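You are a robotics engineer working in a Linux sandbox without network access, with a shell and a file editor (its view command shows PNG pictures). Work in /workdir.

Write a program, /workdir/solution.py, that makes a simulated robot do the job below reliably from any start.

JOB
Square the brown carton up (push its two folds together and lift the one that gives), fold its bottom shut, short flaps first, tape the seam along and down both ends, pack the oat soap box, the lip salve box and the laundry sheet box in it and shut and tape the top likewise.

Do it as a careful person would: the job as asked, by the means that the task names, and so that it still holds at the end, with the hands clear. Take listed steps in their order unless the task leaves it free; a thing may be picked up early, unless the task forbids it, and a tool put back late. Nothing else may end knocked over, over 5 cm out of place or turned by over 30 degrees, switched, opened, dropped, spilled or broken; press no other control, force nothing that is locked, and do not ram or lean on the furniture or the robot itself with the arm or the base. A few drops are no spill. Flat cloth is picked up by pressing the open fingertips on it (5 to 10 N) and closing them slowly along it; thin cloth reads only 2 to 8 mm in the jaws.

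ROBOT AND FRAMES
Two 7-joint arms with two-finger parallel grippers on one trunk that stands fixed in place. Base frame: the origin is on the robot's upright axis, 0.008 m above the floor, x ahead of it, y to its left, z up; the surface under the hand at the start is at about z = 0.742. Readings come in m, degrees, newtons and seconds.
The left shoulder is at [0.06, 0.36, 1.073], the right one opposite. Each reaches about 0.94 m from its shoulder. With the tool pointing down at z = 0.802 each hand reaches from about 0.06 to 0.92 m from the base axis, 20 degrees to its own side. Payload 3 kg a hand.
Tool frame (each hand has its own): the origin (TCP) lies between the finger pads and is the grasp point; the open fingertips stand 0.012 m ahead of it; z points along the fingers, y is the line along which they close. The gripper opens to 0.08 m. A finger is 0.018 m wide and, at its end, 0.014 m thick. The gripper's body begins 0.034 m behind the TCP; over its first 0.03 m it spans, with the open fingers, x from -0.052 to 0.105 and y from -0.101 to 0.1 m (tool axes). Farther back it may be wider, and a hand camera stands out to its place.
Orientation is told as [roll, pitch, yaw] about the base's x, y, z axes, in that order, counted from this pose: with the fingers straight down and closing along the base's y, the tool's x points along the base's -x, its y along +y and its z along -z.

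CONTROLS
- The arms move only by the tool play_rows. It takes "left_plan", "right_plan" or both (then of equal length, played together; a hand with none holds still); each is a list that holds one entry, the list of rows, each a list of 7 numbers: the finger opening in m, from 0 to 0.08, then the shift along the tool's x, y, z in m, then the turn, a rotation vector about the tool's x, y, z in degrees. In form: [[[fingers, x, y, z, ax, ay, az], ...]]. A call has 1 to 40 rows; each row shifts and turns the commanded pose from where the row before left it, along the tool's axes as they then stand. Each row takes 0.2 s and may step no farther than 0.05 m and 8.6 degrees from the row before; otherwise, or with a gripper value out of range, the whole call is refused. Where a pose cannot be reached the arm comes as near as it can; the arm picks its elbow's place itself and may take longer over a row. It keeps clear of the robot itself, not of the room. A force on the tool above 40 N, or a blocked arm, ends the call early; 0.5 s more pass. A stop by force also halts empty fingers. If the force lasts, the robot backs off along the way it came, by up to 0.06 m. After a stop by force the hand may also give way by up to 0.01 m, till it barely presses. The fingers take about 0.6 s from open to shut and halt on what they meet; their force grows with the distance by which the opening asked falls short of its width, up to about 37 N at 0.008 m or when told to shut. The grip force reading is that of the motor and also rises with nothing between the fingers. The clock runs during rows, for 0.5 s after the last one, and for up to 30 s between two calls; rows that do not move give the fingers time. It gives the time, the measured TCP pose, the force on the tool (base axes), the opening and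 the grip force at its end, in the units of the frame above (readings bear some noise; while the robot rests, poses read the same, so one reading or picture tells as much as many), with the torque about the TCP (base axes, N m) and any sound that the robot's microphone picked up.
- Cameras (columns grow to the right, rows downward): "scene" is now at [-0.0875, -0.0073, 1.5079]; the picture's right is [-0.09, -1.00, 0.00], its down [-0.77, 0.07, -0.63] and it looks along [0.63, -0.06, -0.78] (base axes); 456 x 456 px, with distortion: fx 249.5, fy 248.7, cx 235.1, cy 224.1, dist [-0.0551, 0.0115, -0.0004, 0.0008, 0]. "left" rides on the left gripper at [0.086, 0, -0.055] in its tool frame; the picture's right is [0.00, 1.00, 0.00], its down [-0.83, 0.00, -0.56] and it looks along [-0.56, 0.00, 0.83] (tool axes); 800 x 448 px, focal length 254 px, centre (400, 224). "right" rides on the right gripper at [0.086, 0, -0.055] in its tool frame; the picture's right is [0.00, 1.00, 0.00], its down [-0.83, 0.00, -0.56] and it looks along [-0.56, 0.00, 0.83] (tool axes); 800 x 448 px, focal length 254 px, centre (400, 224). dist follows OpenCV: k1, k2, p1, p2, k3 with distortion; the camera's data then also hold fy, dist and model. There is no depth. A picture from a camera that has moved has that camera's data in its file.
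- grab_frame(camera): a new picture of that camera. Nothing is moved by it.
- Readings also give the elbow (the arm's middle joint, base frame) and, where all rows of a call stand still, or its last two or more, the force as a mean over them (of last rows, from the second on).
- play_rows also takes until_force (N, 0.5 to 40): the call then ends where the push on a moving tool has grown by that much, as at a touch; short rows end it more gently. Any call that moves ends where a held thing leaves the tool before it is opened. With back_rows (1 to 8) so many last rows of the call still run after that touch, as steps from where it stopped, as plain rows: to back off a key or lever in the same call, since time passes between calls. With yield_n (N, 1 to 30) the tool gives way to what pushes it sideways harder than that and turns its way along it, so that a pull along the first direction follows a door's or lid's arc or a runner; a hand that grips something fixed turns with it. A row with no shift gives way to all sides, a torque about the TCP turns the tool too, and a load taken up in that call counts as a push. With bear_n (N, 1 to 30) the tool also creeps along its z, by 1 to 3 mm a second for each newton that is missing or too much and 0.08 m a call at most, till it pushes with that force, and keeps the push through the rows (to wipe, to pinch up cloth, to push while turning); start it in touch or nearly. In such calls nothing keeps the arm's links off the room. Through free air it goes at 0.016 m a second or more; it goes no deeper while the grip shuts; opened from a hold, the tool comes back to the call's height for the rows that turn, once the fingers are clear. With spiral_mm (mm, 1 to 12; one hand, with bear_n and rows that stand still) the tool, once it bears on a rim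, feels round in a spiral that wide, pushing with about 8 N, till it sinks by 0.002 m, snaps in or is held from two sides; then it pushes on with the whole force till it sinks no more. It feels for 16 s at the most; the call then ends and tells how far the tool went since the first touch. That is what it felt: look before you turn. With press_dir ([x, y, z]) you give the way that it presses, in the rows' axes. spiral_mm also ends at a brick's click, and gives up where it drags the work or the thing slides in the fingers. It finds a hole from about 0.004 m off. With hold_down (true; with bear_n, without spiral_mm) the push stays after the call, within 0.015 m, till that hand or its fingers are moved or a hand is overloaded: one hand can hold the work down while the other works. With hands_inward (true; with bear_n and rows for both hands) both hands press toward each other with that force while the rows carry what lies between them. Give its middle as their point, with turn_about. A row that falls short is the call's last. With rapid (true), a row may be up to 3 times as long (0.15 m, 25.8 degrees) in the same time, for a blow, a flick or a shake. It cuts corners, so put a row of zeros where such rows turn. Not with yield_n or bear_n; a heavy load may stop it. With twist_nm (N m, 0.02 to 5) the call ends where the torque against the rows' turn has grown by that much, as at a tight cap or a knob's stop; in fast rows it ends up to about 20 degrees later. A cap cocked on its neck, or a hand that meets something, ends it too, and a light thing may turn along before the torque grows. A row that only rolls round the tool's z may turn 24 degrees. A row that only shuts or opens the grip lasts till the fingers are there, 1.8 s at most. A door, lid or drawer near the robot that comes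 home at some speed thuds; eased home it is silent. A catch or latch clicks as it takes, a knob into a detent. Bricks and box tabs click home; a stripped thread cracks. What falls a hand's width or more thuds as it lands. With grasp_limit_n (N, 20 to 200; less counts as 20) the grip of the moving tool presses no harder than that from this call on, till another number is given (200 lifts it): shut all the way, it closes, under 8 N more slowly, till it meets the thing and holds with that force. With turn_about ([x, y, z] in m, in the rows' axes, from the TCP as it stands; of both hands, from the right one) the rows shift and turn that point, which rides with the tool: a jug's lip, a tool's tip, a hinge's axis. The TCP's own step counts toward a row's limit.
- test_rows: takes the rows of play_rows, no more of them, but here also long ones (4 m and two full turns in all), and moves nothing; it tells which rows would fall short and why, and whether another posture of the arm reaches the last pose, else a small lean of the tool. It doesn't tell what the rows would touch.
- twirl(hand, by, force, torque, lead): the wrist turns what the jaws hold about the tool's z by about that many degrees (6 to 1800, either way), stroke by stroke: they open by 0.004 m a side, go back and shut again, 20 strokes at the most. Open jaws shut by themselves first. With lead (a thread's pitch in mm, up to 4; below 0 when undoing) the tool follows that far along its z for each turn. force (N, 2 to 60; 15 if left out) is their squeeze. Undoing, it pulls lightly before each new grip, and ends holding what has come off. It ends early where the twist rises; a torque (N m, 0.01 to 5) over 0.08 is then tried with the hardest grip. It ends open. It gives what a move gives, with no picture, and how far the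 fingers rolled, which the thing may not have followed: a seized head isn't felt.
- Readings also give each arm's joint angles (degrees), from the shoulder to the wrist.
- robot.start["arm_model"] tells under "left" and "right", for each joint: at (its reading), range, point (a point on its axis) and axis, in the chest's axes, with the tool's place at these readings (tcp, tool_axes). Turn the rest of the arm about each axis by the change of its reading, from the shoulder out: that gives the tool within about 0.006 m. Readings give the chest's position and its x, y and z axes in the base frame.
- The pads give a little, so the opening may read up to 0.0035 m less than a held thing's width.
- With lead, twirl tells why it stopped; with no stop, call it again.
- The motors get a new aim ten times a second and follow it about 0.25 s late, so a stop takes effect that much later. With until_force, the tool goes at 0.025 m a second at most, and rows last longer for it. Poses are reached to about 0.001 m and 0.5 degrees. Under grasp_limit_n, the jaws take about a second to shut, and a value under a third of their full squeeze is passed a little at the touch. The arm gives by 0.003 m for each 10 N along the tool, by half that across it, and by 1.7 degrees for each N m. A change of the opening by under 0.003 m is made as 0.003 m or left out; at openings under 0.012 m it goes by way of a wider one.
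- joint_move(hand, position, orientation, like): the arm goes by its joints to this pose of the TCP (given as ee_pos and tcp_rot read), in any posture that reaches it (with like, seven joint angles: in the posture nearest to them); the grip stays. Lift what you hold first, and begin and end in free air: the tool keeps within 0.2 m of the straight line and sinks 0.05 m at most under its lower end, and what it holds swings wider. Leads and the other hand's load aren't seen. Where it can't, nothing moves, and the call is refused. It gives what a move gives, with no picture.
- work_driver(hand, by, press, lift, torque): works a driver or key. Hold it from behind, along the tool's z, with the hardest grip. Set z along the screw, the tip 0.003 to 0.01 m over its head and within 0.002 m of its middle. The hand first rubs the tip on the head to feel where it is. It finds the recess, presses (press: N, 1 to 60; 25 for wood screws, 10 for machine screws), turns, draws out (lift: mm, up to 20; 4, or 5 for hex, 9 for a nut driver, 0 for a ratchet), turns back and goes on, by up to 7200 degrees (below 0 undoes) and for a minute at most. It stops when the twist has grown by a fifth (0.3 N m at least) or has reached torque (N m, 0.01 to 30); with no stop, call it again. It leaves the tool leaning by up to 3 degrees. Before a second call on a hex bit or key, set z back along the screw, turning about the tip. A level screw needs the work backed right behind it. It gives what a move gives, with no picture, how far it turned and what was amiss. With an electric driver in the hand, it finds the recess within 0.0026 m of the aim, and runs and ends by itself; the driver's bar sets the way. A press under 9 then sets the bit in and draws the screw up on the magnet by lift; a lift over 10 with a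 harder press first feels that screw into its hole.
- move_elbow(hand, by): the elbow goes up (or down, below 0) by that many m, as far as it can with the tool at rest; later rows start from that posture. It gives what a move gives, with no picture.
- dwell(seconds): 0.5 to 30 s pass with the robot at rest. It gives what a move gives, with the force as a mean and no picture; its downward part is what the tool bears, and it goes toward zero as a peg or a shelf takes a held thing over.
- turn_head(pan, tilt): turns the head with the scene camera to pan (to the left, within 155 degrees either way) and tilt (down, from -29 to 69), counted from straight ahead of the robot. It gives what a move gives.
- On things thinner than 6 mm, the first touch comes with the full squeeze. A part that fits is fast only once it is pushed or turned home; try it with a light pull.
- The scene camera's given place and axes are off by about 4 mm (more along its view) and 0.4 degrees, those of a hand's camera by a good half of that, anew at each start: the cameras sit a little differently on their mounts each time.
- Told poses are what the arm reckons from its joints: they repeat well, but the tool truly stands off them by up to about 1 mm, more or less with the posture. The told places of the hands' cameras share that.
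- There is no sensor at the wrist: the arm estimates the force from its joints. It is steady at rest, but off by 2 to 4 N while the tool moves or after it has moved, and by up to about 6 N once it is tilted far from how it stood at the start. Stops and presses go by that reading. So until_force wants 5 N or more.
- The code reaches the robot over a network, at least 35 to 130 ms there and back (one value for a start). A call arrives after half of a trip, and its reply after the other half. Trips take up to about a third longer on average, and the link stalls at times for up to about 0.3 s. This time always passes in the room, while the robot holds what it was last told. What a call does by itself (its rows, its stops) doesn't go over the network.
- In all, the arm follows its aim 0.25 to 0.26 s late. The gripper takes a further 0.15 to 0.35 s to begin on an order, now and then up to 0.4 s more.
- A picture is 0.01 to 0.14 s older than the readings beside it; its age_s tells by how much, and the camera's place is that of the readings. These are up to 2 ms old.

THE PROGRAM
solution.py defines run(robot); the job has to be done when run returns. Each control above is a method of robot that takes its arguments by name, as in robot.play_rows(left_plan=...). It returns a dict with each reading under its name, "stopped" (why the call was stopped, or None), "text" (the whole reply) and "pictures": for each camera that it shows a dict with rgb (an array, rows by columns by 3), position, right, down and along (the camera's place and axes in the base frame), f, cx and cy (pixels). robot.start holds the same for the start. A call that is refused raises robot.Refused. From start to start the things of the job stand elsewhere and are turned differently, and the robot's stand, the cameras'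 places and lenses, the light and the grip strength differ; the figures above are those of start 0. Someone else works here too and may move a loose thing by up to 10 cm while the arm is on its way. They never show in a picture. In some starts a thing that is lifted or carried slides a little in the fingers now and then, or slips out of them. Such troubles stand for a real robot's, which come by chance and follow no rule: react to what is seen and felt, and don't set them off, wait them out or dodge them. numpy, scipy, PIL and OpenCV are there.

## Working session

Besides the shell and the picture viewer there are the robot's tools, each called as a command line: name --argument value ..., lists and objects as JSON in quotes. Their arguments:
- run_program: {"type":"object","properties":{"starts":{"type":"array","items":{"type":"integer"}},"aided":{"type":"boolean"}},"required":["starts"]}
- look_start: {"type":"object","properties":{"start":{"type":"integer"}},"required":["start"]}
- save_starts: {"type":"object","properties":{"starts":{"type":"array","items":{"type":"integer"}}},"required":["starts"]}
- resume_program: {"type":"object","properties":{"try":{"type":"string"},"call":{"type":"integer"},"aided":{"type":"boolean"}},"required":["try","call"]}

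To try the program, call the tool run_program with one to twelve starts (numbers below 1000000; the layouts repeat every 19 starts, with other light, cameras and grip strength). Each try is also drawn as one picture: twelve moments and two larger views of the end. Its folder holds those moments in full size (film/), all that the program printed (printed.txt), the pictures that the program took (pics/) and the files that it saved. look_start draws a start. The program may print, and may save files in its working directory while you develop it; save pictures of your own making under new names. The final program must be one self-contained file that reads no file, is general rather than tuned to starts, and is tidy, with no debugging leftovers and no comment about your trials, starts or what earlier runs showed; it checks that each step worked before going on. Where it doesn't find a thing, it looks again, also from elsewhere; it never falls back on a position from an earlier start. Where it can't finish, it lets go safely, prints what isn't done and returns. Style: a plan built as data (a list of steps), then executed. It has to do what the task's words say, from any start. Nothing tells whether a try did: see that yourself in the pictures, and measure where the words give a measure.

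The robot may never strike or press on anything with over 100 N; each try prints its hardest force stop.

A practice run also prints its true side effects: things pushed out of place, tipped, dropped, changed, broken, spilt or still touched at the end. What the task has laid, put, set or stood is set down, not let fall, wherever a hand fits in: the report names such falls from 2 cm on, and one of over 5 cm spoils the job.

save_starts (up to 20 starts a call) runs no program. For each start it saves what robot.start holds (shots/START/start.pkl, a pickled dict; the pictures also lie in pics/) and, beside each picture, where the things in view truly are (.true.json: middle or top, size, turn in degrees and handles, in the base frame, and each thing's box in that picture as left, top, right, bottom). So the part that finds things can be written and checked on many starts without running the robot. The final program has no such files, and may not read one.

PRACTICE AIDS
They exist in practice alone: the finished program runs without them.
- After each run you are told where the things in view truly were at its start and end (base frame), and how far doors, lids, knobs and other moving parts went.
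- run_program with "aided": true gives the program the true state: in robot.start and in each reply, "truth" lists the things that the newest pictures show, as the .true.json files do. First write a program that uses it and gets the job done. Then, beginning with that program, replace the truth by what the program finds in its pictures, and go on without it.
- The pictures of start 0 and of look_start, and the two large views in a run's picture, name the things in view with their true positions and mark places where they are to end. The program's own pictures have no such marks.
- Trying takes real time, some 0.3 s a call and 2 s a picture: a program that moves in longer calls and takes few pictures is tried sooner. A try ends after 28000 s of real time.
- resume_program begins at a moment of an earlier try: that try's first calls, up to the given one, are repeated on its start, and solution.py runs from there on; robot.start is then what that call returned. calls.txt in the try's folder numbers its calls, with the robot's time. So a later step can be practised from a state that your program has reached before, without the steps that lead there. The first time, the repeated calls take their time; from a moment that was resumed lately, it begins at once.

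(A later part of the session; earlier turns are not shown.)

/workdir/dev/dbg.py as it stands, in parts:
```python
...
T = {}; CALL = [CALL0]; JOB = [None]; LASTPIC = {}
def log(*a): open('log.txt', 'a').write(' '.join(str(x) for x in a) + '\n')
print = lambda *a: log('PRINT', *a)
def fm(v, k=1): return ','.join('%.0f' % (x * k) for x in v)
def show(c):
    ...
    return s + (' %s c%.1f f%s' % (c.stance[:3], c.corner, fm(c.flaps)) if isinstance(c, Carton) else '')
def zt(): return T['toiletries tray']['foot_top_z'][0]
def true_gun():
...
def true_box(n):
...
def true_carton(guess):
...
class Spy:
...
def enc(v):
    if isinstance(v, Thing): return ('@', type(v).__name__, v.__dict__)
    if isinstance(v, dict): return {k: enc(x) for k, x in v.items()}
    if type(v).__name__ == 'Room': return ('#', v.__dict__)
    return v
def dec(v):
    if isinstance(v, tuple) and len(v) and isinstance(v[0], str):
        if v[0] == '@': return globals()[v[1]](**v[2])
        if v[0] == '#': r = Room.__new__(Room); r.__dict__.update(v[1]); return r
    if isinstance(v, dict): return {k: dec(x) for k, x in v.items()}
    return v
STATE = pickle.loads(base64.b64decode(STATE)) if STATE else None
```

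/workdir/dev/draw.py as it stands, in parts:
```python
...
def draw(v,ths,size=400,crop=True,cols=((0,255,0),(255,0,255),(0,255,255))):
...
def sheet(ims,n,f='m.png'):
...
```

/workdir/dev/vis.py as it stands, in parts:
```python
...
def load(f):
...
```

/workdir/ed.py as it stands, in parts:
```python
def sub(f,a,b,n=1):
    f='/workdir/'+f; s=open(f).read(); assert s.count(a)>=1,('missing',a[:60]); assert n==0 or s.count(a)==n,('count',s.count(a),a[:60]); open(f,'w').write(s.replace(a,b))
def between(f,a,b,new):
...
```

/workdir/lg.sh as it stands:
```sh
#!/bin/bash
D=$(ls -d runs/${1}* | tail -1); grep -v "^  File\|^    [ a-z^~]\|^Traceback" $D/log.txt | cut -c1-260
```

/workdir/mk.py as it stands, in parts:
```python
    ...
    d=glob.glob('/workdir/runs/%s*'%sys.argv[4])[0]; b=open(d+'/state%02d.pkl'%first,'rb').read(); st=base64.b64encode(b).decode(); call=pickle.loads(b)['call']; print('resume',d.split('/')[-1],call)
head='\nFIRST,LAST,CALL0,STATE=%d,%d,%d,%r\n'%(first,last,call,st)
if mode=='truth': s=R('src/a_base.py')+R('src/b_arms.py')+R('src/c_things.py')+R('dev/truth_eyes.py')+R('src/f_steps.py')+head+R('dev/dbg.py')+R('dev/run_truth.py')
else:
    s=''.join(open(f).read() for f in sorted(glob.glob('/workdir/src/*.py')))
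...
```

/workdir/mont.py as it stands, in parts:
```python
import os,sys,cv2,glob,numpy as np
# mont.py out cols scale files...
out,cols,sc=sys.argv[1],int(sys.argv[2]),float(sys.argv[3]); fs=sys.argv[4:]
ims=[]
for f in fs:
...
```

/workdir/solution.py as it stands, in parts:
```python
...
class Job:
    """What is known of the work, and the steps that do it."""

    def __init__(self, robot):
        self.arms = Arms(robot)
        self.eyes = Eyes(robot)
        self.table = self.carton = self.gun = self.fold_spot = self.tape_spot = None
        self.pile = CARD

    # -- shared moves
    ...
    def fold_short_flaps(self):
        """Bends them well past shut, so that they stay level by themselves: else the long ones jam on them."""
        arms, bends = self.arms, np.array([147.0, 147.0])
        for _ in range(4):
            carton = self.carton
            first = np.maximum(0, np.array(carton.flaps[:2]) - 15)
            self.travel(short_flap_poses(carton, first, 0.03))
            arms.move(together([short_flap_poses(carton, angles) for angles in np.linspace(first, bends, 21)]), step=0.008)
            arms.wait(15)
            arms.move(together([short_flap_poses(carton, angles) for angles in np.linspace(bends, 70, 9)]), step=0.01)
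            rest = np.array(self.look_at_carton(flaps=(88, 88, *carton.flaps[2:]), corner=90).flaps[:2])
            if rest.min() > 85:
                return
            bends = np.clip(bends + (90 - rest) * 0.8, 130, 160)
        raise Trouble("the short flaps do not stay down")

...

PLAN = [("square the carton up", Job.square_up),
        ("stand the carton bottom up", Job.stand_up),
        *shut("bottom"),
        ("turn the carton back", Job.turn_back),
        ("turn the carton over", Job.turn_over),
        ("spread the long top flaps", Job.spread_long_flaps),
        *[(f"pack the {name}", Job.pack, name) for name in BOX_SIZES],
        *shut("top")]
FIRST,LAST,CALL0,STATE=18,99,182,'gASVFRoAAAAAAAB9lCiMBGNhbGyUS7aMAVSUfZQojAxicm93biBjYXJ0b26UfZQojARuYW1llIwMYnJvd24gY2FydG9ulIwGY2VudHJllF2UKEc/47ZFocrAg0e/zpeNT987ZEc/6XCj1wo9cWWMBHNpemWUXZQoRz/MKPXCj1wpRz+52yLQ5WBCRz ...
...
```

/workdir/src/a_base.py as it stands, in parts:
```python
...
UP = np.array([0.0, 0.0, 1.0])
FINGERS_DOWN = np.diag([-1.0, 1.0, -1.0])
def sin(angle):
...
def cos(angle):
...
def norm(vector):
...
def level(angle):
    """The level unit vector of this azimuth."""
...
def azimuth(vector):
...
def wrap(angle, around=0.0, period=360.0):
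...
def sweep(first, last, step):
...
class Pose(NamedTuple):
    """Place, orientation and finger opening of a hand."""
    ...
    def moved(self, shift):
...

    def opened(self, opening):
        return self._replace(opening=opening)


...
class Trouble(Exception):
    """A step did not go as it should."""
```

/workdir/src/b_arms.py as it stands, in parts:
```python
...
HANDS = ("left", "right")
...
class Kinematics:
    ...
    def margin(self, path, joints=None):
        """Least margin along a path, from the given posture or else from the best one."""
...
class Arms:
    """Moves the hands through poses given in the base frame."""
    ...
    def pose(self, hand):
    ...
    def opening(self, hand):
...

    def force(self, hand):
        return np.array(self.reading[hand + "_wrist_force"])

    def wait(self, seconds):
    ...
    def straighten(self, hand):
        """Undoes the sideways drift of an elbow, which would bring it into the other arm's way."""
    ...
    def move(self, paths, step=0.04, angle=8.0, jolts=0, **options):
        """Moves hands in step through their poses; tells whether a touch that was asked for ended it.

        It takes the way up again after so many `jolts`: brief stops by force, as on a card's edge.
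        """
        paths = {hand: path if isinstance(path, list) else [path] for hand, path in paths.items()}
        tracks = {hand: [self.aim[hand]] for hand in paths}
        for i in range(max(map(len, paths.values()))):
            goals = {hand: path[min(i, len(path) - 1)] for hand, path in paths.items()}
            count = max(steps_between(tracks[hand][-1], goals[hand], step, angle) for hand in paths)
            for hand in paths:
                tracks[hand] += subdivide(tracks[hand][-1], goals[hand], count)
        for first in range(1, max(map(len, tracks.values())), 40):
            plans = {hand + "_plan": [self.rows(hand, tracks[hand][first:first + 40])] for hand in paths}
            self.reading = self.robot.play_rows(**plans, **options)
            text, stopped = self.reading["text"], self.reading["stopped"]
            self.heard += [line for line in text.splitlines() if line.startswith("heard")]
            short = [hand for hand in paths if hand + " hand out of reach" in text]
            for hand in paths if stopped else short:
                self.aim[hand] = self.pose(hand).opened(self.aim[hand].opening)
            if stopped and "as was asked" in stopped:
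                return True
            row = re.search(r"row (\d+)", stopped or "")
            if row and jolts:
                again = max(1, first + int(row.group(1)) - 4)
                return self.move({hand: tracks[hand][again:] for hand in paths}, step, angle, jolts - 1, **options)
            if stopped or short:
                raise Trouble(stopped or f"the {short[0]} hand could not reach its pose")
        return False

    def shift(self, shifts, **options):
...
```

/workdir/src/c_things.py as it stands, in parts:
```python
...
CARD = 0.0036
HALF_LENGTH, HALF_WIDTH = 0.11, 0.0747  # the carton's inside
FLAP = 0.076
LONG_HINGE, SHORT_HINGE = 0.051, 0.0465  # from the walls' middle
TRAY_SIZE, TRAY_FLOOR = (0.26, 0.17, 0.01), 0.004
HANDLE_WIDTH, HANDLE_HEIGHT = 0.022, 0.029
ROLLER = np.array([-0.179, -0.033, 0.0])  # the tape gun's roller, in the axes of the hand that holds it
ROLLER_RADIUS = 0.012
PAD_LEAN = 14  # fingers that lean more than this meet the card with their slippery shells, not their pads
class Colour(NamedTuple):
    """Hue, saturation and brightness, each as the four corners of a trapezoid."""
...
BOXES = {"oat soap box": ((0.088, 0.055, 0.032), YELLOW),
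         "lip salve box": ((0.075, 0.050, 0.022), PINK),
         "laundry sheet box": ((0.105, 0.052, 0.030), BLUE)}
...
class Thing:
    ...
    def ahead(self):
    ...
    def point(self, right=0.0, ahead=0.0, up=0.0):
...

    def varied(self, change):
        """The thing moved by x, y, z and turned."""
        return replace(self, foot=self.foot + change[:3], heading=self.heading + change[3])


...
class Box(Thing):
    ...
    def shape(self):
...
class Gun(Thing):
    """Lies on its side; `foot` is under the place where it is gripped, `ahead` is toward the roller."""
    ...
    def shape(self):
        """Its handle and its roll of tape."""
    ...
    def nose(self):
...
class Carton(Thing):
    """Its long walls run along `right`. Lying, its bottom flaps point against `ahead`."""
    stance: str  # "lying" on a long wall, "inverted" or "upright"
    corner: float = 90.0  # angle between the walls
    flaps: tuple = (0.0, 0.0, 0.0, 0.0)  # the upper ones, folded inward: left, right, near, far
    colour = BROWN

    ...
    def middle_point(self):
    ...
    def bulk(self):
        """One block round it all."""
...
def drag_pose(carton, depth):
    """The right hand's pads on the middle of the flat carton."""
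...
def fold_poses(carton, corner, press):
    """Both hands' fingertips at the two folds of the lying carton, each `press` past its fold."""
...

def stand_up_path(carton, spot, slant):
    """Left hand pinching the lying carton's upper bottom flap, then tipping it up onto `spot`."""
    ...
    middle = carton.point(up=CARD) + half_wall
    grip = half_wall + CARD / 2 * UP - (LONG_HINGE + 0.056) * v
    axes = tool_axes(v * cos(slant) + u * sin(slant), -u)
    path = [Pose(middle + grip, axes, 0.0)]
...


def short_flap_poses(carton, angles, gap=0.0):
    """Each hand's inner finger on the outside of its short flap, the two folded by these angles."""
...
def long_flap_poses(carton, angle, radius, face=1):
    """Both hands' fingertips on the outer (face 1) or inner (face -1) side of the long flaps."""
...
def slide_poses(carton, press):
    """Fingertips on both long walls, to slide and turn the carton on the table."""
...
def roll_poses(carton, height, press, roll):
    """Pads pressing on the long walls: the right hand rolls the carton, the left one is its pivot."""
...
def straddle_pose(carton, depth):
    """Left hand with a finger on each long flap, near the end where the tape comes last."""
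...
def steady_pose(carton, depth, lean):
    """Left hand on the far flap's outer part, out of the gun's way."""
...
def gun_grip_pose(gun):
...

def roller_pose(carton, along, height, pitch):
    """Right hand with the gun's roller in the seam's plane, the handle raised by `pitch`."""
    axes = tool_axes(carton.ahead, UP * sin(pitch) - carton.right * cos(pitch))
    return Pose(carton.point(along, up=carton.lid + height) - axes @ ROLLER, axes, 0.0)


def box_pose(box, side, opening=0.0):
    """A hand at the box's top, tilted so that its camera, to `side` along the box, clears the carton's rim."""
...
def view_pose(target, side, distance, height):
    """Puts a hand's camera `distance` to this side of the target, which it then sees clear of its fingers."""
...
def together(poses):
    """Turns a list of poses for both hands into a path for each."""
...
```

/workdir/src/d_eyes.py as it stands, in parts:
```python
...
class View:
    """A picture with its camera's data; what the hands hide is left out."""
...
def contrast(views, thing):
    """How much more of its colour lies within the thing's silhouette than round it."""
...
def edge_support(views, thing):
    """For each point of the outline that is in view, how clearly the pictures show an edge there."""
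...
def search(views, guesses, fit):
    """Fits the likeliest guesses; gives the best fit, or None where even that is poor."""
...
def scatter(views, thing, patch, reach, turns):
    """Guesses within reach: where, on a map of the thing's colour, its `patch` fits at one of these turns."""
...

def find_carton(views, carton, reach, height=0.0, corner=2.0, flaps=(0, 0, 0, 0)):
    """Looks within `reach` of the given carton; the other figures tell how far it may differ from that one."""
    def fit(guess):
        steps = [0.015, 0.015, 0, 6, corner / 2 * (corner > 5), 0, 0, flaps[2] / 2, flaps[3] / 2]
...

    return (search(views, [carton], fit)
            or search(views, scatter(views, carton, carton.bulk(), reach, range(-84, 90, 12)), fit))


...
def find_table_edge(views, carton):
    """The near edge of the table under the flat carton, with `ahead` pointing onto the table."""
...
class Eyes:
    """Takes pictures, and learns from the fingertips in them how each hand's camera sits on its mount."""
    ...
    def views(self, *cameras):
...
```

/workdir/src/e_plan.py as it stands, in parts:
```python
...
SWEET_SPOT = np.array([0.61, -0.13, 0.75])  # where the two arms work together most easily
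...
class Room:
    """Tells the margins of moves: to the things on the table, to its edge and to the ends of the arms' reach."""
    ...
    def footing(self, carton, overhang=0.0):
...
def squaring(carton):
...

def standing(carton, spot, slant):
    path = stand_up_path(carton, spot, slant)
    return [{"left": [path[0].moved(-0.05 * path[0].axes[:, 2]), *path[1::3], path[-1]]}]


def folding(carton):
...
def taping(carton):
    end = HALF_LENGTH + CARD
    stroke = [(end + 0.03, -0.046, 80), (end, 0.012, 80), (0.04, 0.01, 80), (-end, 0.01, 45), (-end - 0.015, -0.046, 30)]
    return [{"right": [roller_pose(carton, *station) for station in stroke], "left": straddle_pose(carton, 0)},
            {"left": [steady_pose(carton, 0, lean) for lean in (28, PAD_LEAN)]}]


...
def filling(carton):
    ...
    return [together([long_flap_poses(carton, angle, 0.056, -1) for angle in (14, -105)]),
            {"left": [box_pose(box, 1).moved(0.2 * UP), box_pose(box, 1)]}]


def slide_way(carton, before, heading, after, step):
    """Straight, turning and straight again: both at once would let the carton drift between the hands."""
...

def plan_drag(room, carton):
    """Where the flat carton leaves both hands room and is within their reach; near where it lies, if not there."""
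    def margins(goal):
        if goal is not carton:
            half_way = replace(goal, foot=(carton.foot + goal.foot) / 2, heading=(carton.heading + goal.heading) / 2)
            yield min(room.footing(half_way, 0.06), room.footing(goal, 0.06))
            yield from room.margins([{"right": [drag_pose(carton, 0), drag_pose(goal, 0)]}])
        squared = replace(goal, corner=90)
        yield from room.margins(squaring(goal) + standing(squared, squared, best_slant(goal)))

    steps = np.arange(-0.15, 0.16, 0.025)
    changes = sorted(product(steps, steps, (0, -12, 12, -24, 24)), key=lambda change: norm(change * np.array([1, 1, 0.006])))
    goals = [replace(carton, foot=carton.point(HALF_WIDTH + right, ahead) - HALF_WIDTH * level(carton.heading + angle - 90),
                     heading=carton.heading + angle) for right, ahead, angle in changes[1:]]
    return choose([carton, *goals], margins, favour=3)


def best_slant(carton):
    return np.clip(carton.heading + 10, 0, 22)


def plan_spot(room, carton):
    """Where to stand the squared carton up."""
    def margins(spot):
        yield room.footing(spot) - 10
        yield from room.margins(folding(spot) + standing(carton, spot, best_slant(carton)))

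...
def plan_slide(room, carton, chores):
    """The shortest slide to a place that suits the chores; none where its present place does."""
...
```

```bash
cd /workdir && cp src/f_steps.py dev/old_steps.py && python3 - <<'E'
import sys; sys.path.insert(0,'/workdir')
from ed import *
f='src/c_things.py'
sub(f,'def stand_up_path(carton, spot, slant):','def stand_up_path(carton, spot):')
sub(f,'''    grip = half_wall + CARD / 2 * UP - (LONG_HINGE + 0.056) * v
''','''    grip = half_wall + CARD / 2 * UP - (LONG_HINGE + 0.058) * v - 0.04 * u
    slant = np.interp(carton.heading, [-20, 15], [0, 18])
''')
sub(f,'''def roller_pose(carton, along, height, pitch):
    """Right hand with the gun's roller in the seam's plane, the handle raised by `pitch`."""
''','''def roller_pose(carton, along, height, pitch):
    """Right hand with the gun's roller in the seam's plane, `height` over the lid, the handle raised by `pitch`."""
''')
sub(f,'''    def varied(self, change):
        """The thing moved''','''    def near(self, other):
        return norm((self.foot - other.foot)[:2]) < 0.006 and abs(wrap(self.heading - other.heading)) < 3

    def varied(self, change):
        """The thing moved''')
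sub(f,'FLAP = 0.076\n','END = HALF_LENGTH + CARD\nFLAP = 0.076\n')
f='src/e_plan.py'
sub(f,'''def standing(carton, spot, slant):
    path = stand_up_path(carton, spot, slant)
    return [{"left": [path[0].moved(-0.05 * path[0].axes[:, 2]), *path[1::3], path[-1]]}]''','''def standing(carton, spot, stages=None):
    path = stand_up_path(carton, spot)
    return [{"left": [path[0].backed(0.05), *path[1::3], path[-1]][:stages]}]''')
sub('src/a_base.py','''    def opened(''','''    def backed(self, distance):
        return self.moved(-distance * self.axes[:, 2])

    def opened(''')
between(f,'    end = HALF_LENGTH + CARD','    return [{"right": [roller','''    stroke = [(END + 0.03, -0.046, 80), (END, 0.012, 80), (0.04, 0.01, 80), (-END, 0.01, 45), (-END - 0.015, -0.046, 30)]
''')
sub(f,'[box_pose(box, 1).moved(0.2 * UP), box_pose(box, 1)]','[box_pose(box, -1).moved(0.17 * UP), box_pose(box, -1)]')
between(f,'def plan_drag','def plan_spot','''def plan_drag(room, carton):
    """The flat carton's way to where it leaves both hands room within their reach; none where it lies well."""
    def margins(way):
        if way:
            yield room.footing(way[0], 0.06) + 8
            yield room.footing(way[1], 0.06)
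            yield from room.margins([{"right": [drag_pose(place, 0) for place in (carton, *way)]}])
        squared = replace((carton, *way)[-1], corner=90)
        yield from room.margins(squaring(squared) + standing(squared, squared, 3))

    def placed(right, ahead, angle):
        heading = carton.heading + angle
        return replace(carton, heading=heading, foot=carton.point(HALF_WIDTH + right, ahead) + HALF_WIDTH * level(heading + 90))

    steps = np.arange(-0.15, 0.16, 0.025)
    changes = sorted(product(steps, steps, range(-24, 25, 12)), key=lambda change: norm(np.multiply(change, [1, 1, 0.006])))
    ways = [(placed(0, ahead, angle / 2), placed(right, ahead, angle)) for right, ahead, angle in changes[1:]]
    return choose([(), *ways], margins, favour=4)


''')
sub(f,'''        yield from room.margins(folding(spot) + standing(carton, spot, best_slant(carton)))''','''        yield from room.margins(standing(carton, spot))
        yield from (max(margin, 8) for margin in room.margins(folding(spot)))  # it can still be slid on''')
f='src/d_eyes.py'
sub(f,'''def find_carton(views, carton, reach, height=0.0, corner=2.0, flaps=(0, 0, 0, 0)):
    """Looks within `reach` of the given carton; the other figures tell how far it may differ from that one."""
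''','''def find_carton(views, carton, reach, height=0.0):
    """Looks within `reach` of the given carton; `height` tells how unsure the table's height is."""
    corner = 2 if carton.stance != "lying" else 15 * (carton.corner > FLAT)
    covered = max(carton.flaps[2:]) > 20  # the long flaps then hide the short ones
    flaps = 25 * np.array([angle != 0 and (i > 1 or not covered) for i, angle in enumerate(carton.flaps)])

''')
sub('src/c_things.py','FLAP = 0.076\n','FLAP = 0.076\nFLAT = 2.0  # the angle between the walls of the flat carton\n')
sub(f,'''    return (search(views, [carton], fit)
            or search(views, scatter(views, carton, carton.bulk(), reach, range(-84, 90, 12)), fit))''','''    found = search(views, [carton], fit)
    if found or not reach:
        return found
    return search(views, scatter(views, carton, carton.bulk(), reach, range(-84, 90, 12)), fit)''')
f='src/b_arms.py'
sub(f,'''            self.heard += [line for line in text.splitlines() if line.startswith("heard")]''','''            self.heard += re.findall(r"\\w+", " ".join(re.findall(r"^heard:(.*)", text, re.MULTILINE)))''')
sub(f,'''    def force(self, hand):''','''    def holds(self, hand, width):
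        """Whether the shut fingers rest on something of this width."""
        return self.aim[hand].opening == 0 and max(0.0008, width - 0.005) < self.opening(hand) < width + 0.004

    def force(self, hand):''')
E
cat > src/f_steps.py <<'E'
# ---------------------------------------------------------------- the steps

VIEW_SIDE = {"left": 120, "right": 280}
TAB_STATIONS = (0.013, 0.030, 0.046)  # below the lid: there the roller presses the tape onto the end walls
SEAM_STATIONS = END * np.arange(5, -6, -2) / 6


class Job:
    """What is known of the work, and the steps that do it."""

    def __init__(self, robot):
        self.arms = Arms(robot)
        self.eyes = Eyes(self.arms)
        self.table = SWEET_SPOT[2]
        self.carton = self.gun = self.gun_home = self.tray = self.edge = None
        self.boxes = {}
        self.views = []
        self.pile = CARD
        self.carrying = ()

    # -- getting about and looking

    def room(self):
        shapes = [thing.shape() for thing in (self.tray, self.gun, *self.boxes.values())]
        return Room(self.arms.model, self.edge, [*shapes, self.gun.nose()])

    def rest_pose(self, hand):
        return Pose(np.array([0.44, 0.27 if hand == "left" else -0.5, self.table + 0.36]), FINGERS_DOWN, 0.08)

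    def travel(self, goals):
        tall = self.carton is None or self.carton.stance == "inverted"
        self.arms.travel(goals, self.table + (0.33 if tall else 0.27))

    def rest(self, *hands):
        self.travel({hand: self.rest_pose(hand) for hand in hands or HANDS})
        for hand in hands or HANDS:
            self.arms.straighten(hand)

    def viewpoint(self, hand, target, swing, rise):
        height = self.table + 0.39 + 0.7 * (target[2] - self.table) + rise
        poses = [view_pose(target, VIEW_SIDE[hand] + swing - back, distance, height)
                 for distance in np.arange(0.2, 0.5, 0.05) for back in ((0, -20) if hand == "left" else (0, 20, 40))]
        return choose(poses, lambda pose: [self.arms.model[hand].margin([pose])])

    def look(self, name, find, target, hands=HANDS):
        """Lifts the hands to look at `target`, from one side after another, till `find` succeeds."""
        for swing, rise in ((0, 0), (-35, 0.05), (30, -0.03)):
            self.travel({hand: self.viewpoint(hand, target, swing, rise) for hand in hands})
            for hand in hands:
                self.arms.straighten(hand)
            self.views = self.eyes.views(*hands)
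            if found := find(self.views):
                return found
        raise Trouble(f"the {name} is not to be seen")

    def look_at_carton(self, **expected):
        carton = self.carton = replace(self.carton, **expected)
        self.carton = self.look("carton", lambda views: find_carton(views, carton, 0.25), carton.middle_point())
        return self.carton

    def approach_carton(self, poses):
        """Goes to the poses before a touch, and makes sure that nobody has moved the carton meanwhile."""
        carton = self.carton
        self.travel(poses)
        seen = find_carton(self.eyes.views(*poses), carton, 0)
        if not (seen and seen.near(carton)):
            if not self.look_at_carton().near(carton):
                raise Trouble("the carton has been moved")
            self.travel(poses)

    def hover(self, name, hand, thing, find, grip_pose):
        """Brings a hand over a thing, and follows that till it is seen where it was expected."""
        for _ in range(5):
            self.travel({hand: grip_pose(thing).moved(0.07 * UP).opened(0.08)})
            seen = find(self.eyes.views(hand), thing, 0.16)
            if seen and seen.near(thing):
                return seen
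            thing = seen or self.look(name, lambda views: find(views, thing, 0.45), thing.foot, (hand,))
        raise Trouble(f"the {name} does not stay in its place")

    def set_table(self, height):
        def lifted(thing):
            return replace(thing, foot=thing.foot + (height - self.table) * UP)

        self.carton, self.gun, self.tray, self.edge = map(lifted, (self.carton, self.gun, self.tray, self.edge))
        self.boxes = {name: lifted(box) for name, box in self.boxes.items()}
        self.table = height

    def let_go(self):
        """Sets down what is being carried, and takes both hands out of the way."""
        arms = self.arms
        with suppress(Trouble):
            if self.carrying:
                arms.shift({hand: -0.3 * UP for hand in self.carrying}, step=0.005, until_force=8)
        self.carrying = ()
        for move in (lambda: arms.move({hand: arms.pose(hand).opened(min(0.08, arms.opening(hand) + 0.015)) for hand in HANDS}),
                     lambda: arms.move({hand: arms.aim[hand].backed(0.03) for hand in HANDS}, step=0.01),
                     lambda: self.rest("right"), lambda: self.rest("left"), self.rest):
            with suppress(Trouble):
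                move()

    def recover(self):
        self.let_go()
        if self.tray:
            self.look_at_carton()

    # -- finding the things

    def survey(self):
        self.rest()
        first = self.eyes.views(*HANDS)

        def found(name, find, target, hands=HANDS):
            if thing := find(first):
                return thing
            self.rest()
            return self.look(name, find, target, hands)

        flat = Carton(SWEET_SPOT, 0.0, "lying", FLAT)
        carton = self.carton = found("carton", lambda views: find_carton(views, flat, 0.45, 0.02), SWEET_SPOT)
        self.table = carton.foot[2]
        self.edge = found("table's edge", lambda views: find_table_edge(views, carton), carton.point(ahead=-0.15))
        gun = Gun(carton.point(0.42), carton.heading)
        self.gun = found("tape gun", lambda views: find_gun(views, gun, 0.5), gun.foot, ("right",))
        for name, make in BOXES.items():
            box = Box(carton.foot + [0, 0.33, TRAY_FLOOR], 0.0, *make)
            self.boxes[name] = found(name, lambda views: find_box(views, box, 0.35), box.foot, ("left",))
        feet = np.array([box.foot for box in self.boxes.values()])
        self.tray = Box(feet.mean(0) - TRAY_FLOOR * UP, azimuth(feet[-1] - feet[0]), TRAY_SIZE)

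    def feel_table(self):
        """Takes the table's height from a touch on the flat carton."""
        arms, carton = self.arms, self.carton
        self.approach_carton({"right": drag_pose(carton, -0.1)})
        arms.move({"right": drag_pose(carton, -0.018)}, step=0.02)
        for _ in range(3):
            touched = arms.move({"right": drag_pose(carton, 0.012)}, step=0.0015, until_force=8)
            height = arms.pose("right").place[2] - 0.012 - 2 * CARD
            if touched and abs(height - self.table) < 0.006:
                self.set_table(height)
                return
        raise Trouble("the table is not felt where it was seen")

    # -- opening the carton

    def make_room(self):
        arms = self.arms
        for _ in range(3):
            way = plan_drag(self.room(), self.carton)
            if not way:
                break
            if norm(arms.aim["right"].place - drag_pose(self.carton, 0).place) > 0.02:
                self.approach_carton({"left": self.rest_pose("left"), "right": drag_pose(self.carton, -0.03)})
            arms.move({"right": drag_pose(self.carton, 0.005)}, step=0.003)
            arms.move({"right": [drag_pose(place, 0.005) for place in way]}, step=0.008, angle=3)
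            if self.look_at_carton(foot=way[-1].foot, heading=way[-1].heading).near(way[-1]):
                break

    def square_up(self):
        arms, carton = self.arms, self.look_at_carton()
        first = min(carton.corner, 80)
        beside = fold_poses(carton, first, -0.01)
        self.approach_carton({hand: beside[hand].moved(0.05 * UP) for hand in HANDS})
        arms.move(beside, step=0.006)
        arms.move(together([fold_poses(carton, corner, np.interp(corner, [6, 20, 35], [0.011, 0.005, 0.003]))
                            for corner in sweep(first, 85, 2)]), step=0.004, jolts=3)
        left = arms.aim["left"]
        arms.move({"left": [left.moved(-0.01 * carton.right), left.moved(0.06 * UP - 0.02 * carton.right),
                            left.moved(0.22 * UP - 0.15 * carton.right)]}, step=0.02)
        arms.move({"right": [fold_poses(carton, corner, np.interp(corner, [100, 125], [0.002, 0]))["right"]
                             for corner in sweep(88, 133, 3)]})
        arms.wait(10)  # held past square, the creases give and it springs back no farther than square
        arms.move({"right": [fold_poses(carton, corner, np.interp(corner, [80, 100], [-0.004, 0]))["right"]
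                             for corner in sweep(130, 72, 3)]})
        arms.shift({"right": 0.02 * carton.right + 0.02 * UP})
        if abs(self.look_at_carton(corner=88).corner - 90) > 15:
            raise Trouble("the carton does not stay square")

    def stand_up(self):
        arms, carton = self.arms, self.carton
        spot = plan_spot(self.room(), carton)
        grip, *path = stand_up_path(carton, spot)
        self.approach_carton({"left": grip.backed(0.05).opened(0.05), "right": self.rest_pose("right")})
        arms.move({"left": grip.opened(0.05)}, step=0.015)
        arms.grip("left", 0.0)
        if not arms.holds("left", CARD):
            raise Trouble("the flap is not between the fingers")
        self.carrying = ("left",)
        arms.move({"left": path}, step=0.015)
        self.carrying = ()
        arms.grip("left", 0.04)
        self.look_at_carton(stance="inverted", foot=spot.foot, heading=spot.heading)

    def place_for(self, *chores):
        """Slides the carton between the hands to where there is room and reach for what comes next."""
        arms = self.arms
        for _ in range(2):
            carton = self.carton
            slide = plan_slide(self.room(), carton, chores)
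            if not slide:
                break
            way = slide_way(carton, *slide, 4)
            self.approach_carton(slide_poses(carton, -0.022))
            arms.move(together([slide_poses(place, 0.001) for place in way]), step=0.006)
            arms.move(slide_poses(way[-1], -0.022), step=0.006)
            if self.look_at_carton(foot=way[-1].foot, heading=way[-1].heading).near(way[-1]):
                break

    def turn_over(self):
        arms, carton = self.arms, self.carton
        last = 0.078
        first = carton.lid - last
        self.approach_carton(roll_poses(carton, first, -0.02, 0))
        arms.move(roll_poses(carton, first, 0.007, 0), step=0.004)
        self.carrying = HANDS
        arms.move(together([roll_poses(carton, 0.18, 0.007, roll) for roll in sweep(0, 180, 6)]), step=0.01)
        arms.move(roll_poses(carton, last + 0.012, 0.007, 180), step=0.01)
        arms.move(roll_poses(carton, last, 0.007, 180), step=0.004)
        self.carrying = ()
        arms.move(roll_poses(carton, last, -0.02, 180), step=0.004)
        self.look_at_carton(stance="upright", flaps=(0, 0, 0, 0))

    # -- the flaps

    def fold_short_flaps(self):
        """Bends them well past shut, so that they stay level by themselves: else the long ones jam on them."""
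        arms, bends = self.arms, np.array([147.0, 147.0])
        for _ in range(3):
            carton = self.carton
            first = np.maximum(0, np.array(carton.flaps[:2]) - 15)
            self.approach_carton(short_flap_poses(carton, first, 0.02))
            arms.move(together([short_flap_poses(carton, angles) for angles in np.linspace(first, bends, 21)]), step=0.008)
            arms.wait(15)
            arms.move(together([short_flap_poses(carton, angles) for angles in np.linspace(bends, 70, 9)]), step=0.01)
            rest = np.array(self.look_at_carton(flaps=(88, 88, *carton.flaps[2:]), corner=90).flaps[:2])
            if rest.min() > 84:
                return
            bends = np.clip(bends + (90 - rest) * 0.8, 130, 160)
        raise Trouble("the short flaps do not stay down")

    def fold_long_flaps(self):
        arms, carton = self.arms, self.carton
        first = min(carton.flaps[2:]) - 25
        self.approach_carton(long_flap_poses(carton, first, 0.1))
        arms.move(together([long_flap_poses(carton, angle, np.interp(angle, [-50, 0, 45, 90], [0.06, 0.055, 0.055, 0.045]))
                            for angle in sweep(first, 95, 6)]), step=0.008)
        arms.wait(5)
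        arms.move(together([long_flap_poses(carton, angle, 0.045) for angle in sweep(95, 40, 10)]), step=0.01)
        if min(self.look_at_carton(flaps=(*carton.flaps[:2], 48, 48)).flaps[2:]) < 30:
            raise Trouble("the long flaps spring open")

    def spread_long_flaps(self):
        arms, carton = self.arms, self.carton
        self.approach_carton(long_flap_poses(carton, 14, 0.11, -1))
        arms.move(together([long_flap_poses(carton, angle, 0.056, -1) for angle in sweep(14, -105, 6)]), step=0.008)
        arms.wait(5)
        arms.move(together([long_flap_poses(carton, angle, 0.056, -1) for angle in sweep(-105, -35, 10)]), step=0.01)
        if max(self.look_at_carton(flaps=(0, 0, -60, -60)).flaps[2:]) > -40:
            raise Trouble("the long flaps spring back over the opening")

    # -- packing

    def pack(self, name):
        arms, hand = self.arms, "left"
        wide = self.boxes[name].size[1] + 0.016

        def easiest_grip(box, height=0.07):
            return choose([box_pose(box, side) for side in sorted((-1, 1), key=lambda side: side * box.ahead[0])],
                          lambda pose: [arms.model[hand].margin([pose, pose.moved(height * UP)])])

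        self.rest("right")
        box = self.boxes[name] = self.hover(name, hand, self.boxes[name], find_box, easiest_grip)
        grip = easiest_grip(box)
        arms.move({hand: [grip.moved(0.03 * UP).opened(wide), grip.opened(wide)]}, step=0.01)
        arms.grip(hand, 0.0, grasp_limit_n=20)
        if not arms.holds(hand, box.size[1]):
            raise Trouble(f"the {name} is not between the fingers")
        self.carrying = (hand,)
        packed = replace(box, foot=self.carton.point(up=self.pile), heading=self.carton.heading)
        goal = easiest_grip(packed, 0.2 - self.pile)
        self.travel({hand: goal.moved((0.17 - self.pile) * UP)})
        arms.move({hand: goal.moved(0.02 * UP)}, step=0.012)
        arms.move({hand: goal.moved(-0.002 * UP)}, step=0.003, until_force=7)
        self.carrying = ()
        arms.grip(hand, wide)
        arms.move({hand: goal.moved((0.17 - self.pile) * UP).opened(wide)}, step=0.02)
        self.look_at_carton()
        if not find_box(self.views, packed, 0.05):
            raise Trouble(f"the {name} is not in the carton")
        self.pile += box.size[2]
        del self.boxes[name]

    # -- taping

    def tape(self):
        arms, carton = self.arms, self.carton
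        self.approach_carton({"left": straddle_pose(carton, -0.08), "right": self.rest_pose("right")})
        arms.move({"left": straddle_pose(carton, 0.010)}, step=0.006)
        self.take_gun()
        try:
            missed = self.lay_tape()
        finally:
            self.put_gun_back()
        if min(self.look_at_carton(flaps=(90, 90, 90, 90)).flaps[2:]) < 82 or missed:
            raise Trouble("the tape does not hold all along")

    def take_gun(self):
        arms = self.arms
        self.gun = self.hover("tape gun", "right", self.gun, find_gun, gun_grip_pose)
        grip = gun_grip_pose(self.gun)
        arms.move({"right": [grip.moved(0.04 * UP).opened(0.06), grip.opened(0.06)]}, step=0.01)
        arms.grip("right", 0.0)
        if not arms.holds("right", HANDLE_WIDTH):
            raise Trouble("the tape gun is not between the fingers")
        arms.shift({"right": 0.1 * UP}, step=0.02)

    def press_tape(self, stations, normal, depth, deepest):
        """Rolls along one face, pressing on till tape is heard to come off the roll; tells the stations missed."""
        arms, carton = self.arms, self.carton
        out, up = normal
        way, at_ease = out * carton.right + up * UP, arms.force("right")
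        arms.heard.clear()
        for done, (along, height, pitch) in enumerate(stations):
            while True:
                rise = ROLLER_RADIUS - depth
                arms.move({"right": roller_pose(carton, along + out * rise, height + up * rise, pitch)}, step=0.005)
                if arms.heard.count("rip") > done or depth > deepest or (arms.force("right") - at_ease) @ way > 11:
                    break
                depth += 0.002
        return max(0, len(stations) - arms.heard.count("rip")), depth

    def lay_tape(self):
        """Up the far end, along the seam and down the near end, where tipping the gun cuts the tape."""
        arms, carton = self.arms, self.carton
        seam = [(along, 0, np.interp(along, [-END, 0.04], [45, 80])) for along in SEAM_STATIONS]
        arms.travel({"right": roller_pose(carton, END + 0.03, -TAB_STATIONS[-1], 80)}, self.table + 0.36)
        arms.move({"left": straddle_pose(carton, 0.010), "right": roller_pose(carton, END + 0.02, -TAB_STATIONS[-1], 80)})
        far, depth = self.press_tape([(END, -down, 80) for down in TAB_STATIONS[::-1]], (1, 0), 0.005, 0.02)
        arms.move({"right": [roller_pose(carton, END + (ROLLER_RADIUS - depth + 0.004) * cos(angle),
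                                         (ROLLER_RADIUS - 0.002) * sin(angle), 80) for angle in sweep(0, 90, 30)]}, step=0.005)
        first, depth = self.press_tape(seam[:2], (0, 1), 0.005, 0.012)
        self.change_hold()
        rest, depth = self.press_tape(seam[2:], (0, 1), depth, 0.012)
        arms.move({"right": roller_pose(carton, -END, ROLLER_RADIUS - depth, 45)}, step=0.005)
        arms.move({"left": steady_pose(carton, 0.010, PAD_LEAN)}, angle=4)
        arms.move({"right": [roller_pose(carton, -END - out, height, pitch) for out, height, pitch in
                             ((0.010, 0.008, 40), (0.018, 0.002, 35), (0.019, -0.014, 30))]}, step=0.005)
        near, depth = self.press_tape([(-END, -max(down, 0.016), 30) for down in TAB_STATIONS], (-1, 0), 0.001, 0.016)
        arms.heard.clear()
        for out, pitch in ((0.004, 45), (0.006, 52), (0.009, 57), (0.012, 62), (0.015, 68)):
            arms.move({"right": roller_pose(carton, -END - ROLLER_RADIUS + depth - out, -TAB_STATIONS[-1], pitch)}, step=0.01)
            if "snap" in arms.heard:
                break
        arms.shift({"right": -0.05 * carton.right}, step=0.01)
        return far + first + rest + near + ("snap" not in arms.heard)

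    def change_hold(self):
        """Takes the left hand off the seam, round to the side."""
        arms, carton = self.arms, self.carton
        arms.move({"left": straddle_pose(carton, -0.04)}, step=0.01)
        arms.shift({"left": 0.16 * carton.ahead})
        arms.travel({"left": steady_pose(carton, -0.04, 28).moved(0.1 * carton.ahead)}, 0)
        arms.move({"left": [steady_pose(carton, -0.02, 28), steady_pose(carton, 0.008, 28)]}, step=0.01)

    def put_gun_back(self):
        arms = self.arms
        grip = gun_grip_pose(self.gun)
        arms.shift({"right": -0.2 * self.carton.ahead + 0.05 * UP}, step=0.02)
        arms.shift({"left": 0.05 * UP}, step=0.01)
        arms.travel({"right": grip.moved(0.03 * UP)}, self.table + 0.36)
        arms.move({"right": grip}, step=0.004)
        arms.grip("right", 0.06)


# ---------------------------------------------------------------- the plan

def shut(side):
    return [(f"fold the {side}'s short flaps", Job.fold_short_flaps),
            (f"fold the {side}'s long flaps", Job.fold_long_flaps),
            (f"turn the {side}'s seam toward the taping arm", Job.place_for, taping),
            (f"tape the {side}'s seam along and down both ends", Job.tape)]


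PLAN = [("find the carton, the tape gun and the boxes", Job.survey),
        ("feel how high the table is", Job.feel_table),
        ("draw the flat carton clear of its neighbours", Job.make_room),
        ("square the carton up", Job.square_up),
        ("stand the carton bottom up", Job.stand_up),
        ("place the carton for folding", Job.place_for, folding),
        *shut("bottom"),
        ("place the carton for turning over", Job.place_for, rolling),
        ("turn the carton over", Job.turn_over),
        ("place the carton for packing", Job.place_for, filling, folding),
        ("spread the top's long flaps", Job.spread_long_flaps),
        *[(f"pack the {name}", Job.pack, name) for name in BOXES],
        *shut("top"),
        ("take the hands away", Job.rest)]


def run(robot):
    job = Job(robot)
    for index, (name, step, *arguments) in enumerate(PLAN):
        for attempt in range(3):
            try:
                if attempt:
                    job.recover()
                step(job, *arguments)
                break
            except (Trouble, robot.Refused) as trouble:
                print(f"Could not {name}: {trouble}")
        else:
            job.let_go()
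            print("Not done:", "; ".join(entry[0] for entry in PLAN[index:]))
            return
E
cat > dev/run_dev.py <<'E'
def err(a, t, per=360):
    if a is None: return 'NONE'
    s = '%s/%.1f' % (fm(a.foot - t.foot, 1000), wrap(a.heading - t.heading, 0, per))
    return s + (' c%.0f f%s' % (a.corner - t.corner, fm(np.subtract(a.flaps, t.flaps))) if isinstance(a, Carton) else '')
def spied(name, find):
    def call(views, thing, *a):
        t0 = _time.time(); found = find(views, thing, *a); t = None
        try: t = {'carton': lambda: true_carton(thing), 'gun': true_gun, 'box': lambda: true_box(next(n for n in BOXES if BOXES[n][1] == thing.colour))}[name]()
        except Exception: pass
        q = 'q%.2f,%.2f' % (contrast(views, found), edge_support(views, found).mean()) if found else ''
        log('   SEE', CALL[0], name, 'r%s' % (a[:1] or '?'), *(('true', show(t), 'err', err(found, t, 180 if name == 'box' else 360)) if t else (show(found) if found else 'NONE',)), q)
        pickle.dump(dict(name=name, guess=enc(thing), true=t and enc(t), found=found and enc(found), args=a, views=[(v.tag, v.place, v.axes, v.hands) for v in views]), open('see%03d_%s%d.pkl' % (CALL[0], name, len(SEES)), 'wb')); SEES.append(1)
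        return found
    return call
SEES = []
find_carton, find_gun, find_box = spied('carton', find_carton), spied('gun', find_gun), spied('box', find_box)
_vi = View.__init__
def _view_init(s, picture, hands): _vi(s, picture, hands); s.tag = CALL[0]; s.hands = hands
View.__init__ = _view_init
_choose = choose
def choose(options, margins, favour=0):
    t0 = _time.time(); o = _choose(options, margins, favour)
    if len(options) > 100:
        v = list(margins(o)); log('   CHOSE', show(o) if isinstance(o, Thing) else [show(x) if isinstance(x, Thing) else round(float(x), 2) for x in o], 'm%.0f#%d %.0fs' % (min(v), np.argmin(v), _time.time() - t0))
    return o
_run = run; _Job = Job; _PLAN = list(PLAN)
def run(robot):
    global Job
    if STATE: T.update(STATE['T'])
    robot = Spy(robot); job = JOB[0] = _Job(robot); Job = lambda r: job
    if STATE:
        job.__dict__.update(dec(STATE['job'])); job.eyes.offsets = STATE['offsets']
    def wrapped(i, name, step):
        def call(job, *args):
            if i not in BEGUN:
                BEGUN.add(i); pickle.dump(dict(call=CALL[0], T=T, offsets=job.eyes.offsets, arm_model=robot.start['arm_model'], job=enc({k: v for k, v in job.__dict__.items() if k not in ('arms', 'eyes', 'views')})), open('state%02d.pkl' % i, 'wb'))
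            if i > LAST: raise StopIteration
            log('STEP', i, name, 'call', CALL[0], 't%.0f' % job.arms.reading['time'])
            try: step(job, *args)
            except (Trouble, robot.Refused) as e:
                log('TROUBLE', i, [(f.name, f.lineno) for f in traceback.extract_tb(e.__traceback__)[1:] if f.name not in ('move', 'travel', 'call')], str(e)[:150])
                for c in ('scene', 'left', 'right'): robot.grab_frame(camera=c)
                if not RETRY: raise StopIteration
                raise
            if i < 2: log('   table %.4f edge %s' % (job.table, show(job.edge)), 'true %.4f' % zt() if 'toiletries tray' in T else '')
        return call
    BEGUN = set(); PLAN[:] = [(n, wrapped(i, n, s), *a) for i, (n, s, *a) in enumerate(_PLAN) if i >= FIRST]
    try: _run(robot); log('END t%.0f' % job.arms.reading['time'])
    except StopIteration: log('STOPPED')
    except Exception: log('CRASH', traceback.format_exc()[-900:])
E
python3 - <<'E'
import sys; sys.path.insert(0,'/workdir')
from ed import *
sub('mk.py',"head='\\nFIRST,LAST,CALL0,STATE=%d,%d,%d,%r\\n'%(first,last,call,st)","import os\nhead='\\nRETRY,FIRST,LAST,CALL0,STATE=%s,%d,%d,%d,%r\\n'%(os.environ.get('RETRY','0'),first,last,call,st)")
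sub('dev/dbg.py',"if isinstance(v, Thing): return ('@', type(v).__name__, v.__dict__)","if isinstance(v, Thing): return ('@', type(v).__name__, {k: ('%', tuple(x)) if isinstance(x, Colour) else x for k, x in v.__dict__.items()})")
sub('dev/dbg.py',"if v[0] == '@': return globals()[v[1]](**v[2])","if v[0] == '@': return globals()[v[1]](**dec(v[2]))\n        if v[0] == '%': return Colour(*v[1])")
sub('dev/dbg.py',"def zt(): return T['toiletries tray']['foot_top_z'][0]","def zt(): return T.get('toiletries tray', T.get('red tape gun'))['foot_top_z'][0]")
E
cat > sm.sh <<'E'
#!/bin/bash
# short log of runs
for r in "$@"; do D=$(ls -d runs/${r}* | tail -1); echo "== $D"; grep -v "^ [0-9]" $D/log.txt | sed 's/^STEP \([0-9]*\) \([a-z]*\) .* call/S\1 \2/; s/^   //' | cut -c1-220; done
E
chmod +x sm.sh; python3 mk.py dev && wc solution.py
```

```text
 1565  9088 77737 solution.py
```

run_program --starts '[1]' --aided true

```text
start 1: the program ran to its end; ended at 23 s after 15 calls; force stops 0; side effects: care carton left is still touched; picture: runs/035_start1/film.png
truly, at the start (base frame, m): brown carton middle [0.622, -0.04, 0.761], turned -107.0 degrees; oat soap box middle [0.616, 0.213, 0.78], turned 71.0 degrees; brown carton inside top [0.58, -0.026, 0.838], turned -107.0 degrees; lip salve box middle [0.539, 0.246, 0.775], turned 62.0 degrees; laundry sheet box middle [0.466, 0.277, 0.779], turned 69.0 degrees; brown carton back top flap middle [0.663, -0.209, 0.77], turned to 0.0 degrees (shut 90.0, open 0.0); brown carton back wall middle [0.578, -0.183, 0.77], turned to 178.0 degrees (shut 90.0, open 0.0); brown carton back bottom flap middle [0.493, -0.156, 0.77], turned to 0.0 degrees (shut 90.0, open 0.0); brown carton front top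 flap middle [0.707, -0.066, 0.761], turned to 0.0 degrees (shut 90.0, open 0.0); brown carton right bottom flap middle [0.487, -0.191, 0.764], turned to -0.0 degrees (shut 90.0, open 0.0); brown carton left top flap middle [0.714, -0.031, 0.768], turned to 0.0 degrees (shut 90.0, open 0.0); brown carton left wall middle [0.633, -0.006, 0.768], turned to 2.0 degrees (shut 90.0, open 0.0); brown carton front bottom flap middle [0.538, -0.013, 0.761], turned to 0.0 degrees (shut 90.0, open 0.0); brown carton left bottom flap middle [0.552, 0.019, 0.768], turned to 0.0 degrees (shut 90.0, open 0.0); toiletries tray middle [0.543, 0.244, 0.765], turned 67.0 degrees; carton leaflet middle [0.948, -0.066, 0.892], turned -95.0 degrees
truly, at the end (base frame, m): brown carton middle [0.622, -0.039, 0.761], turned -107.0 degrees; oat soap box middle [0.616, 0.213, 0.78], turned 71.0 degrees; brown carton inside top [0.58, -0.026, 0.838], turned -107.0 degrees; lip salve box middle [0.539, 0.246, 0.775], turned 62.0 degrees; laundry sheet box middle [0.466, 0.277, 0.779], turned 69.0 degrees; brown carton back wall middle [0.578, -0.183, 0.77], turned to 178.0 degrees (shut 90.0, open 0.0); brown carton left wall middle [0.633, -0.006, 0.768], turned to 2.0 degrees (shut 90.0, open 0.0); brown carton back top flap middle [0.663, -0.209, 0.77], turned to 0.0 degrees (shut 90.0, open 0.0); brown carton back bottom flap middle [0.493, -0.156, 0.77], turned to 0.0 degrees (shut 90.0, open 0.0); brown carton front top flap middle [0.707, -0.066, 0.761], turned to 0.0 degrees (shut 90.0, open 0.0); brown carton front bottom flap middle [0.538, -0.013, 0.761], turned to 0.0 degrees (shut 90.0, open 0.0); brown carton left top flap middle [0.714, -0.031, 0.768], turned to 0.0 degrees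 (shut 90.0, open 0.0); brown carton left bottom flap middle [0.552, 0.019, 0.768], turned to 0.0 degrees (shut 90.0, open 0.0); carton leaflet middle [0.948, -0.066, 0.892], turned -95.0 degrees; toiletries tray middle [0.543, 0.244, 0.765], turned 67.0 degrees; red tape gun middle [0.684, -0.465, 0.789], turned -10.0 degrees
truly, parts that move: brown carton back top flap turns from 90 (shut) to 0 (open) degrees: 0 at the start, 0 to 0 on the way, 0 at the end; brown carton back wall turns from 90 (shut) to 0 (open) degrees: 178 at the start, 178 to 178 on the way, 178 at the end; brown carton back bottom flap turns from 90 (shut) to 0 (open) degrees: 0 at the start, 0 to 0 on the way, 0 at the end; brown carton front top flap turns from 90 (shut) to 0 (open) degrees: 0 at the start, 0 to 0 on the way, 0 at the end; brown carton right bottom flap turns from 90 (shut) to 0 (open) degrees: -0 at the start, -0 to -0 on the way, -0 at the end; brown carton left top flap turns from 90 (shut) to 0 (open) degrees: 0 at the start, 0 to 0 on the way, 0 at the end; brown carton left wall turns from 90 (shut) to 0 (open) degrees: 2 at the start, 2 to 2 on the way, 2 at the end; brown carton front bottom flap turns from 90 (shut) to 0 (open) degrees: 0 at the start, 0 to 0 on the way, 0 at the end
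```

```bash
cd /workdir && ./lg.sh 035
```

```text
STEP 0 find the carton, the tape gun and the boxes call 0 t0
 1 t4 | l 440,269,1110 F -0,3,0 w80.0 q 6,-30,7,142,4,68,10 | r 440,-500,1110 F 2,0,0 w80.0 q -5,-28,-14,140,-7,67,-14
   SEE 3 carton r0.45 true (622,-40,760) -17.2 lyi c2.0 f0,0,0,0 err 2,-1,-1/-0.2 c0 f0,0,0,0 q0.89,0.89
   SEE 3 gun r0.5 true (644,-476,760) -10.0 err 2,-1,-1/-0.4 q0.68,0.91
   SEE 3 box r0.35 true (616,213,764) 71.0 err NONE 
 4 t7 | l 440,270,1119 F -0,2,1 w80.0 q 6,-30,7,141,4,69,10 | r 440,-501,1119 F -0,0,-1 w80.0 q -5,-28,-14,139,-7,69,-14
 5 t10 | l 571,382,1109 F 2,1,1 w80.0 q 10,-10,-14,125,5,62,-66
   SEE 6 box r0.35 true (616,213,764) 71.0 err 2,-3,-1/4.5 q0.57,0.84
   SEE 6 box r0.35 true (539,246,764) 62.0 err 2,-1,-1/0.2 q0.72,0.91
   SEE 6 box r0.35 true (466,277,764) 69.0 err 0,-0,-1/-0.1 q0.51,0.82
   table 0.7591 edge (413,-132,759) 6.0 true 0.7600
STEP 1 feel how high the table is call 6 t10
 7 t14 | r 602,-112,878 F -0,-1,1 w80.0 q 14,24,11,117,-7,39,47
   SEE 8 carton r0 true (622,-40,760) -17.2 lyi c2.0 f0,0,0,0 err 2,0,-1/-0.2 c0 f0,0,0,0 q0.97,0.73
 9 t16 | r 602,-113,795 F 1,-1,3 w80.0 q 16,34,8,116,-10,31,48
 10 t19 | r 602,-113,785 F 2,-1,1 w80.0 q 16,35,8,116,-10,30,49 stopped in row 13 (right hand): the force on the tool changed by as much as was asked; the commanded pose now lies on the row's line, as far along as 
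 11 t21 | r 601,-113,785 F 2,-1,1 w80.0 q 16,35,8,116,-10,30,49 stopped in row 4 (right hand): the force on the tool changed by as much as was asked; the commanded pose now lies on the row's line, as far along as t
 12 t22 | r 602,-113,785 F 2,-1,1 w80.0 q 16,35,8,116,-10,30,49 stopped in row 4 (right hand): the force on the tool changed by as much as was asked; the commanded pose now lies on the row's line, as far along as t
TROUBLE 1 [('feel_table', 1179)] the table is not felt where it was seen
STOPPED
```

```bash
cd /workdir && cat > dev/see.py <<'E'
for f in ('off2','tr','draw'): exec(open('/workdir/dev/%s.py'%f).read())
from vis import load
import os
def dec(v):
    if isinstance(v, tuple) and len(v) and isinstance(v[0], str):
        if v[0] == '@': return globals()[v[1]](**dec(v[2]))
        if v[0] == '%':
            return min([c for _,c in BOXES.values()],key=lambda c:abs(np.mean(c.hue)-np.mean(v[1][0])))
    if isinstance(v, dict): return {k: dec(x) for k, x in v.items()}
    return v
def see(f):
    o=dec(pickle.load(open(f,'rb'))); V=[]
    for tag,place,axes,hands in o['views']:
        p=load(glob.glob(os.path.dirname(f)+'/pics/%03d_*.png'%tag)[0]); v=View(p,hands); v.place,v.axes,v.rgb=place,axes,p['rgb']; V.append(v)
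    o['V']=V; return o
def sees(run,call='*',name='*'): return sorted(glob.glob('/workdir/runs/%s*/see%s_%s*.pkl'%(run,call if call=='*' else '%03d'%int(call),name)))
def refind(o): return globals()['find_'+o['name']](o['V'],o['guess'],*o['args'])
if __name__=='__main__' and os.path.basename(sys.argv[0])=='see.py':
    ims=[]; crop=os.environ.get('FULL') is None
    for a in sys.argv[1:]:
        o=see(sees(*a.split(':'))[0]); ims+=[draw(v,[t for t in (o['true'] or o['guess'],o['found']) if t],400 if crop else 330,crop) for v in o['V']]
    sheet(ims,min(len(ims),4 if crop else 2))
E
FULL=1 python3 dev/see.py 035:3:box 035:6:box 035:8
```

```text
Traceback (most recent call last):
  File "/workdir/dev/see.py", line 21, in <module>
    o=see(sees(*a.split(':'))[0]); ims+=[draw(v,[t for t in (o['true'] or o['guess'],o['found']) if t],400 if crop else 330,crop) for v in o['V']]
  File "/workdir/dev/see.py", line 14, in see
    p=load(glob.glob(os.path.dirname(f)+'/pics/%03d_*.png'%tag)[0]); v=View(p,hands); v.place,v.axes,v.rgb=place,axes,p['rgb']; V.append(v)
           ~~~~~~~~~~~~~~~~~~~~~~~~~~~~~~~~~~~~~~~~~~~~~~~~~~~~^^^
IndexError: list index out of range
```

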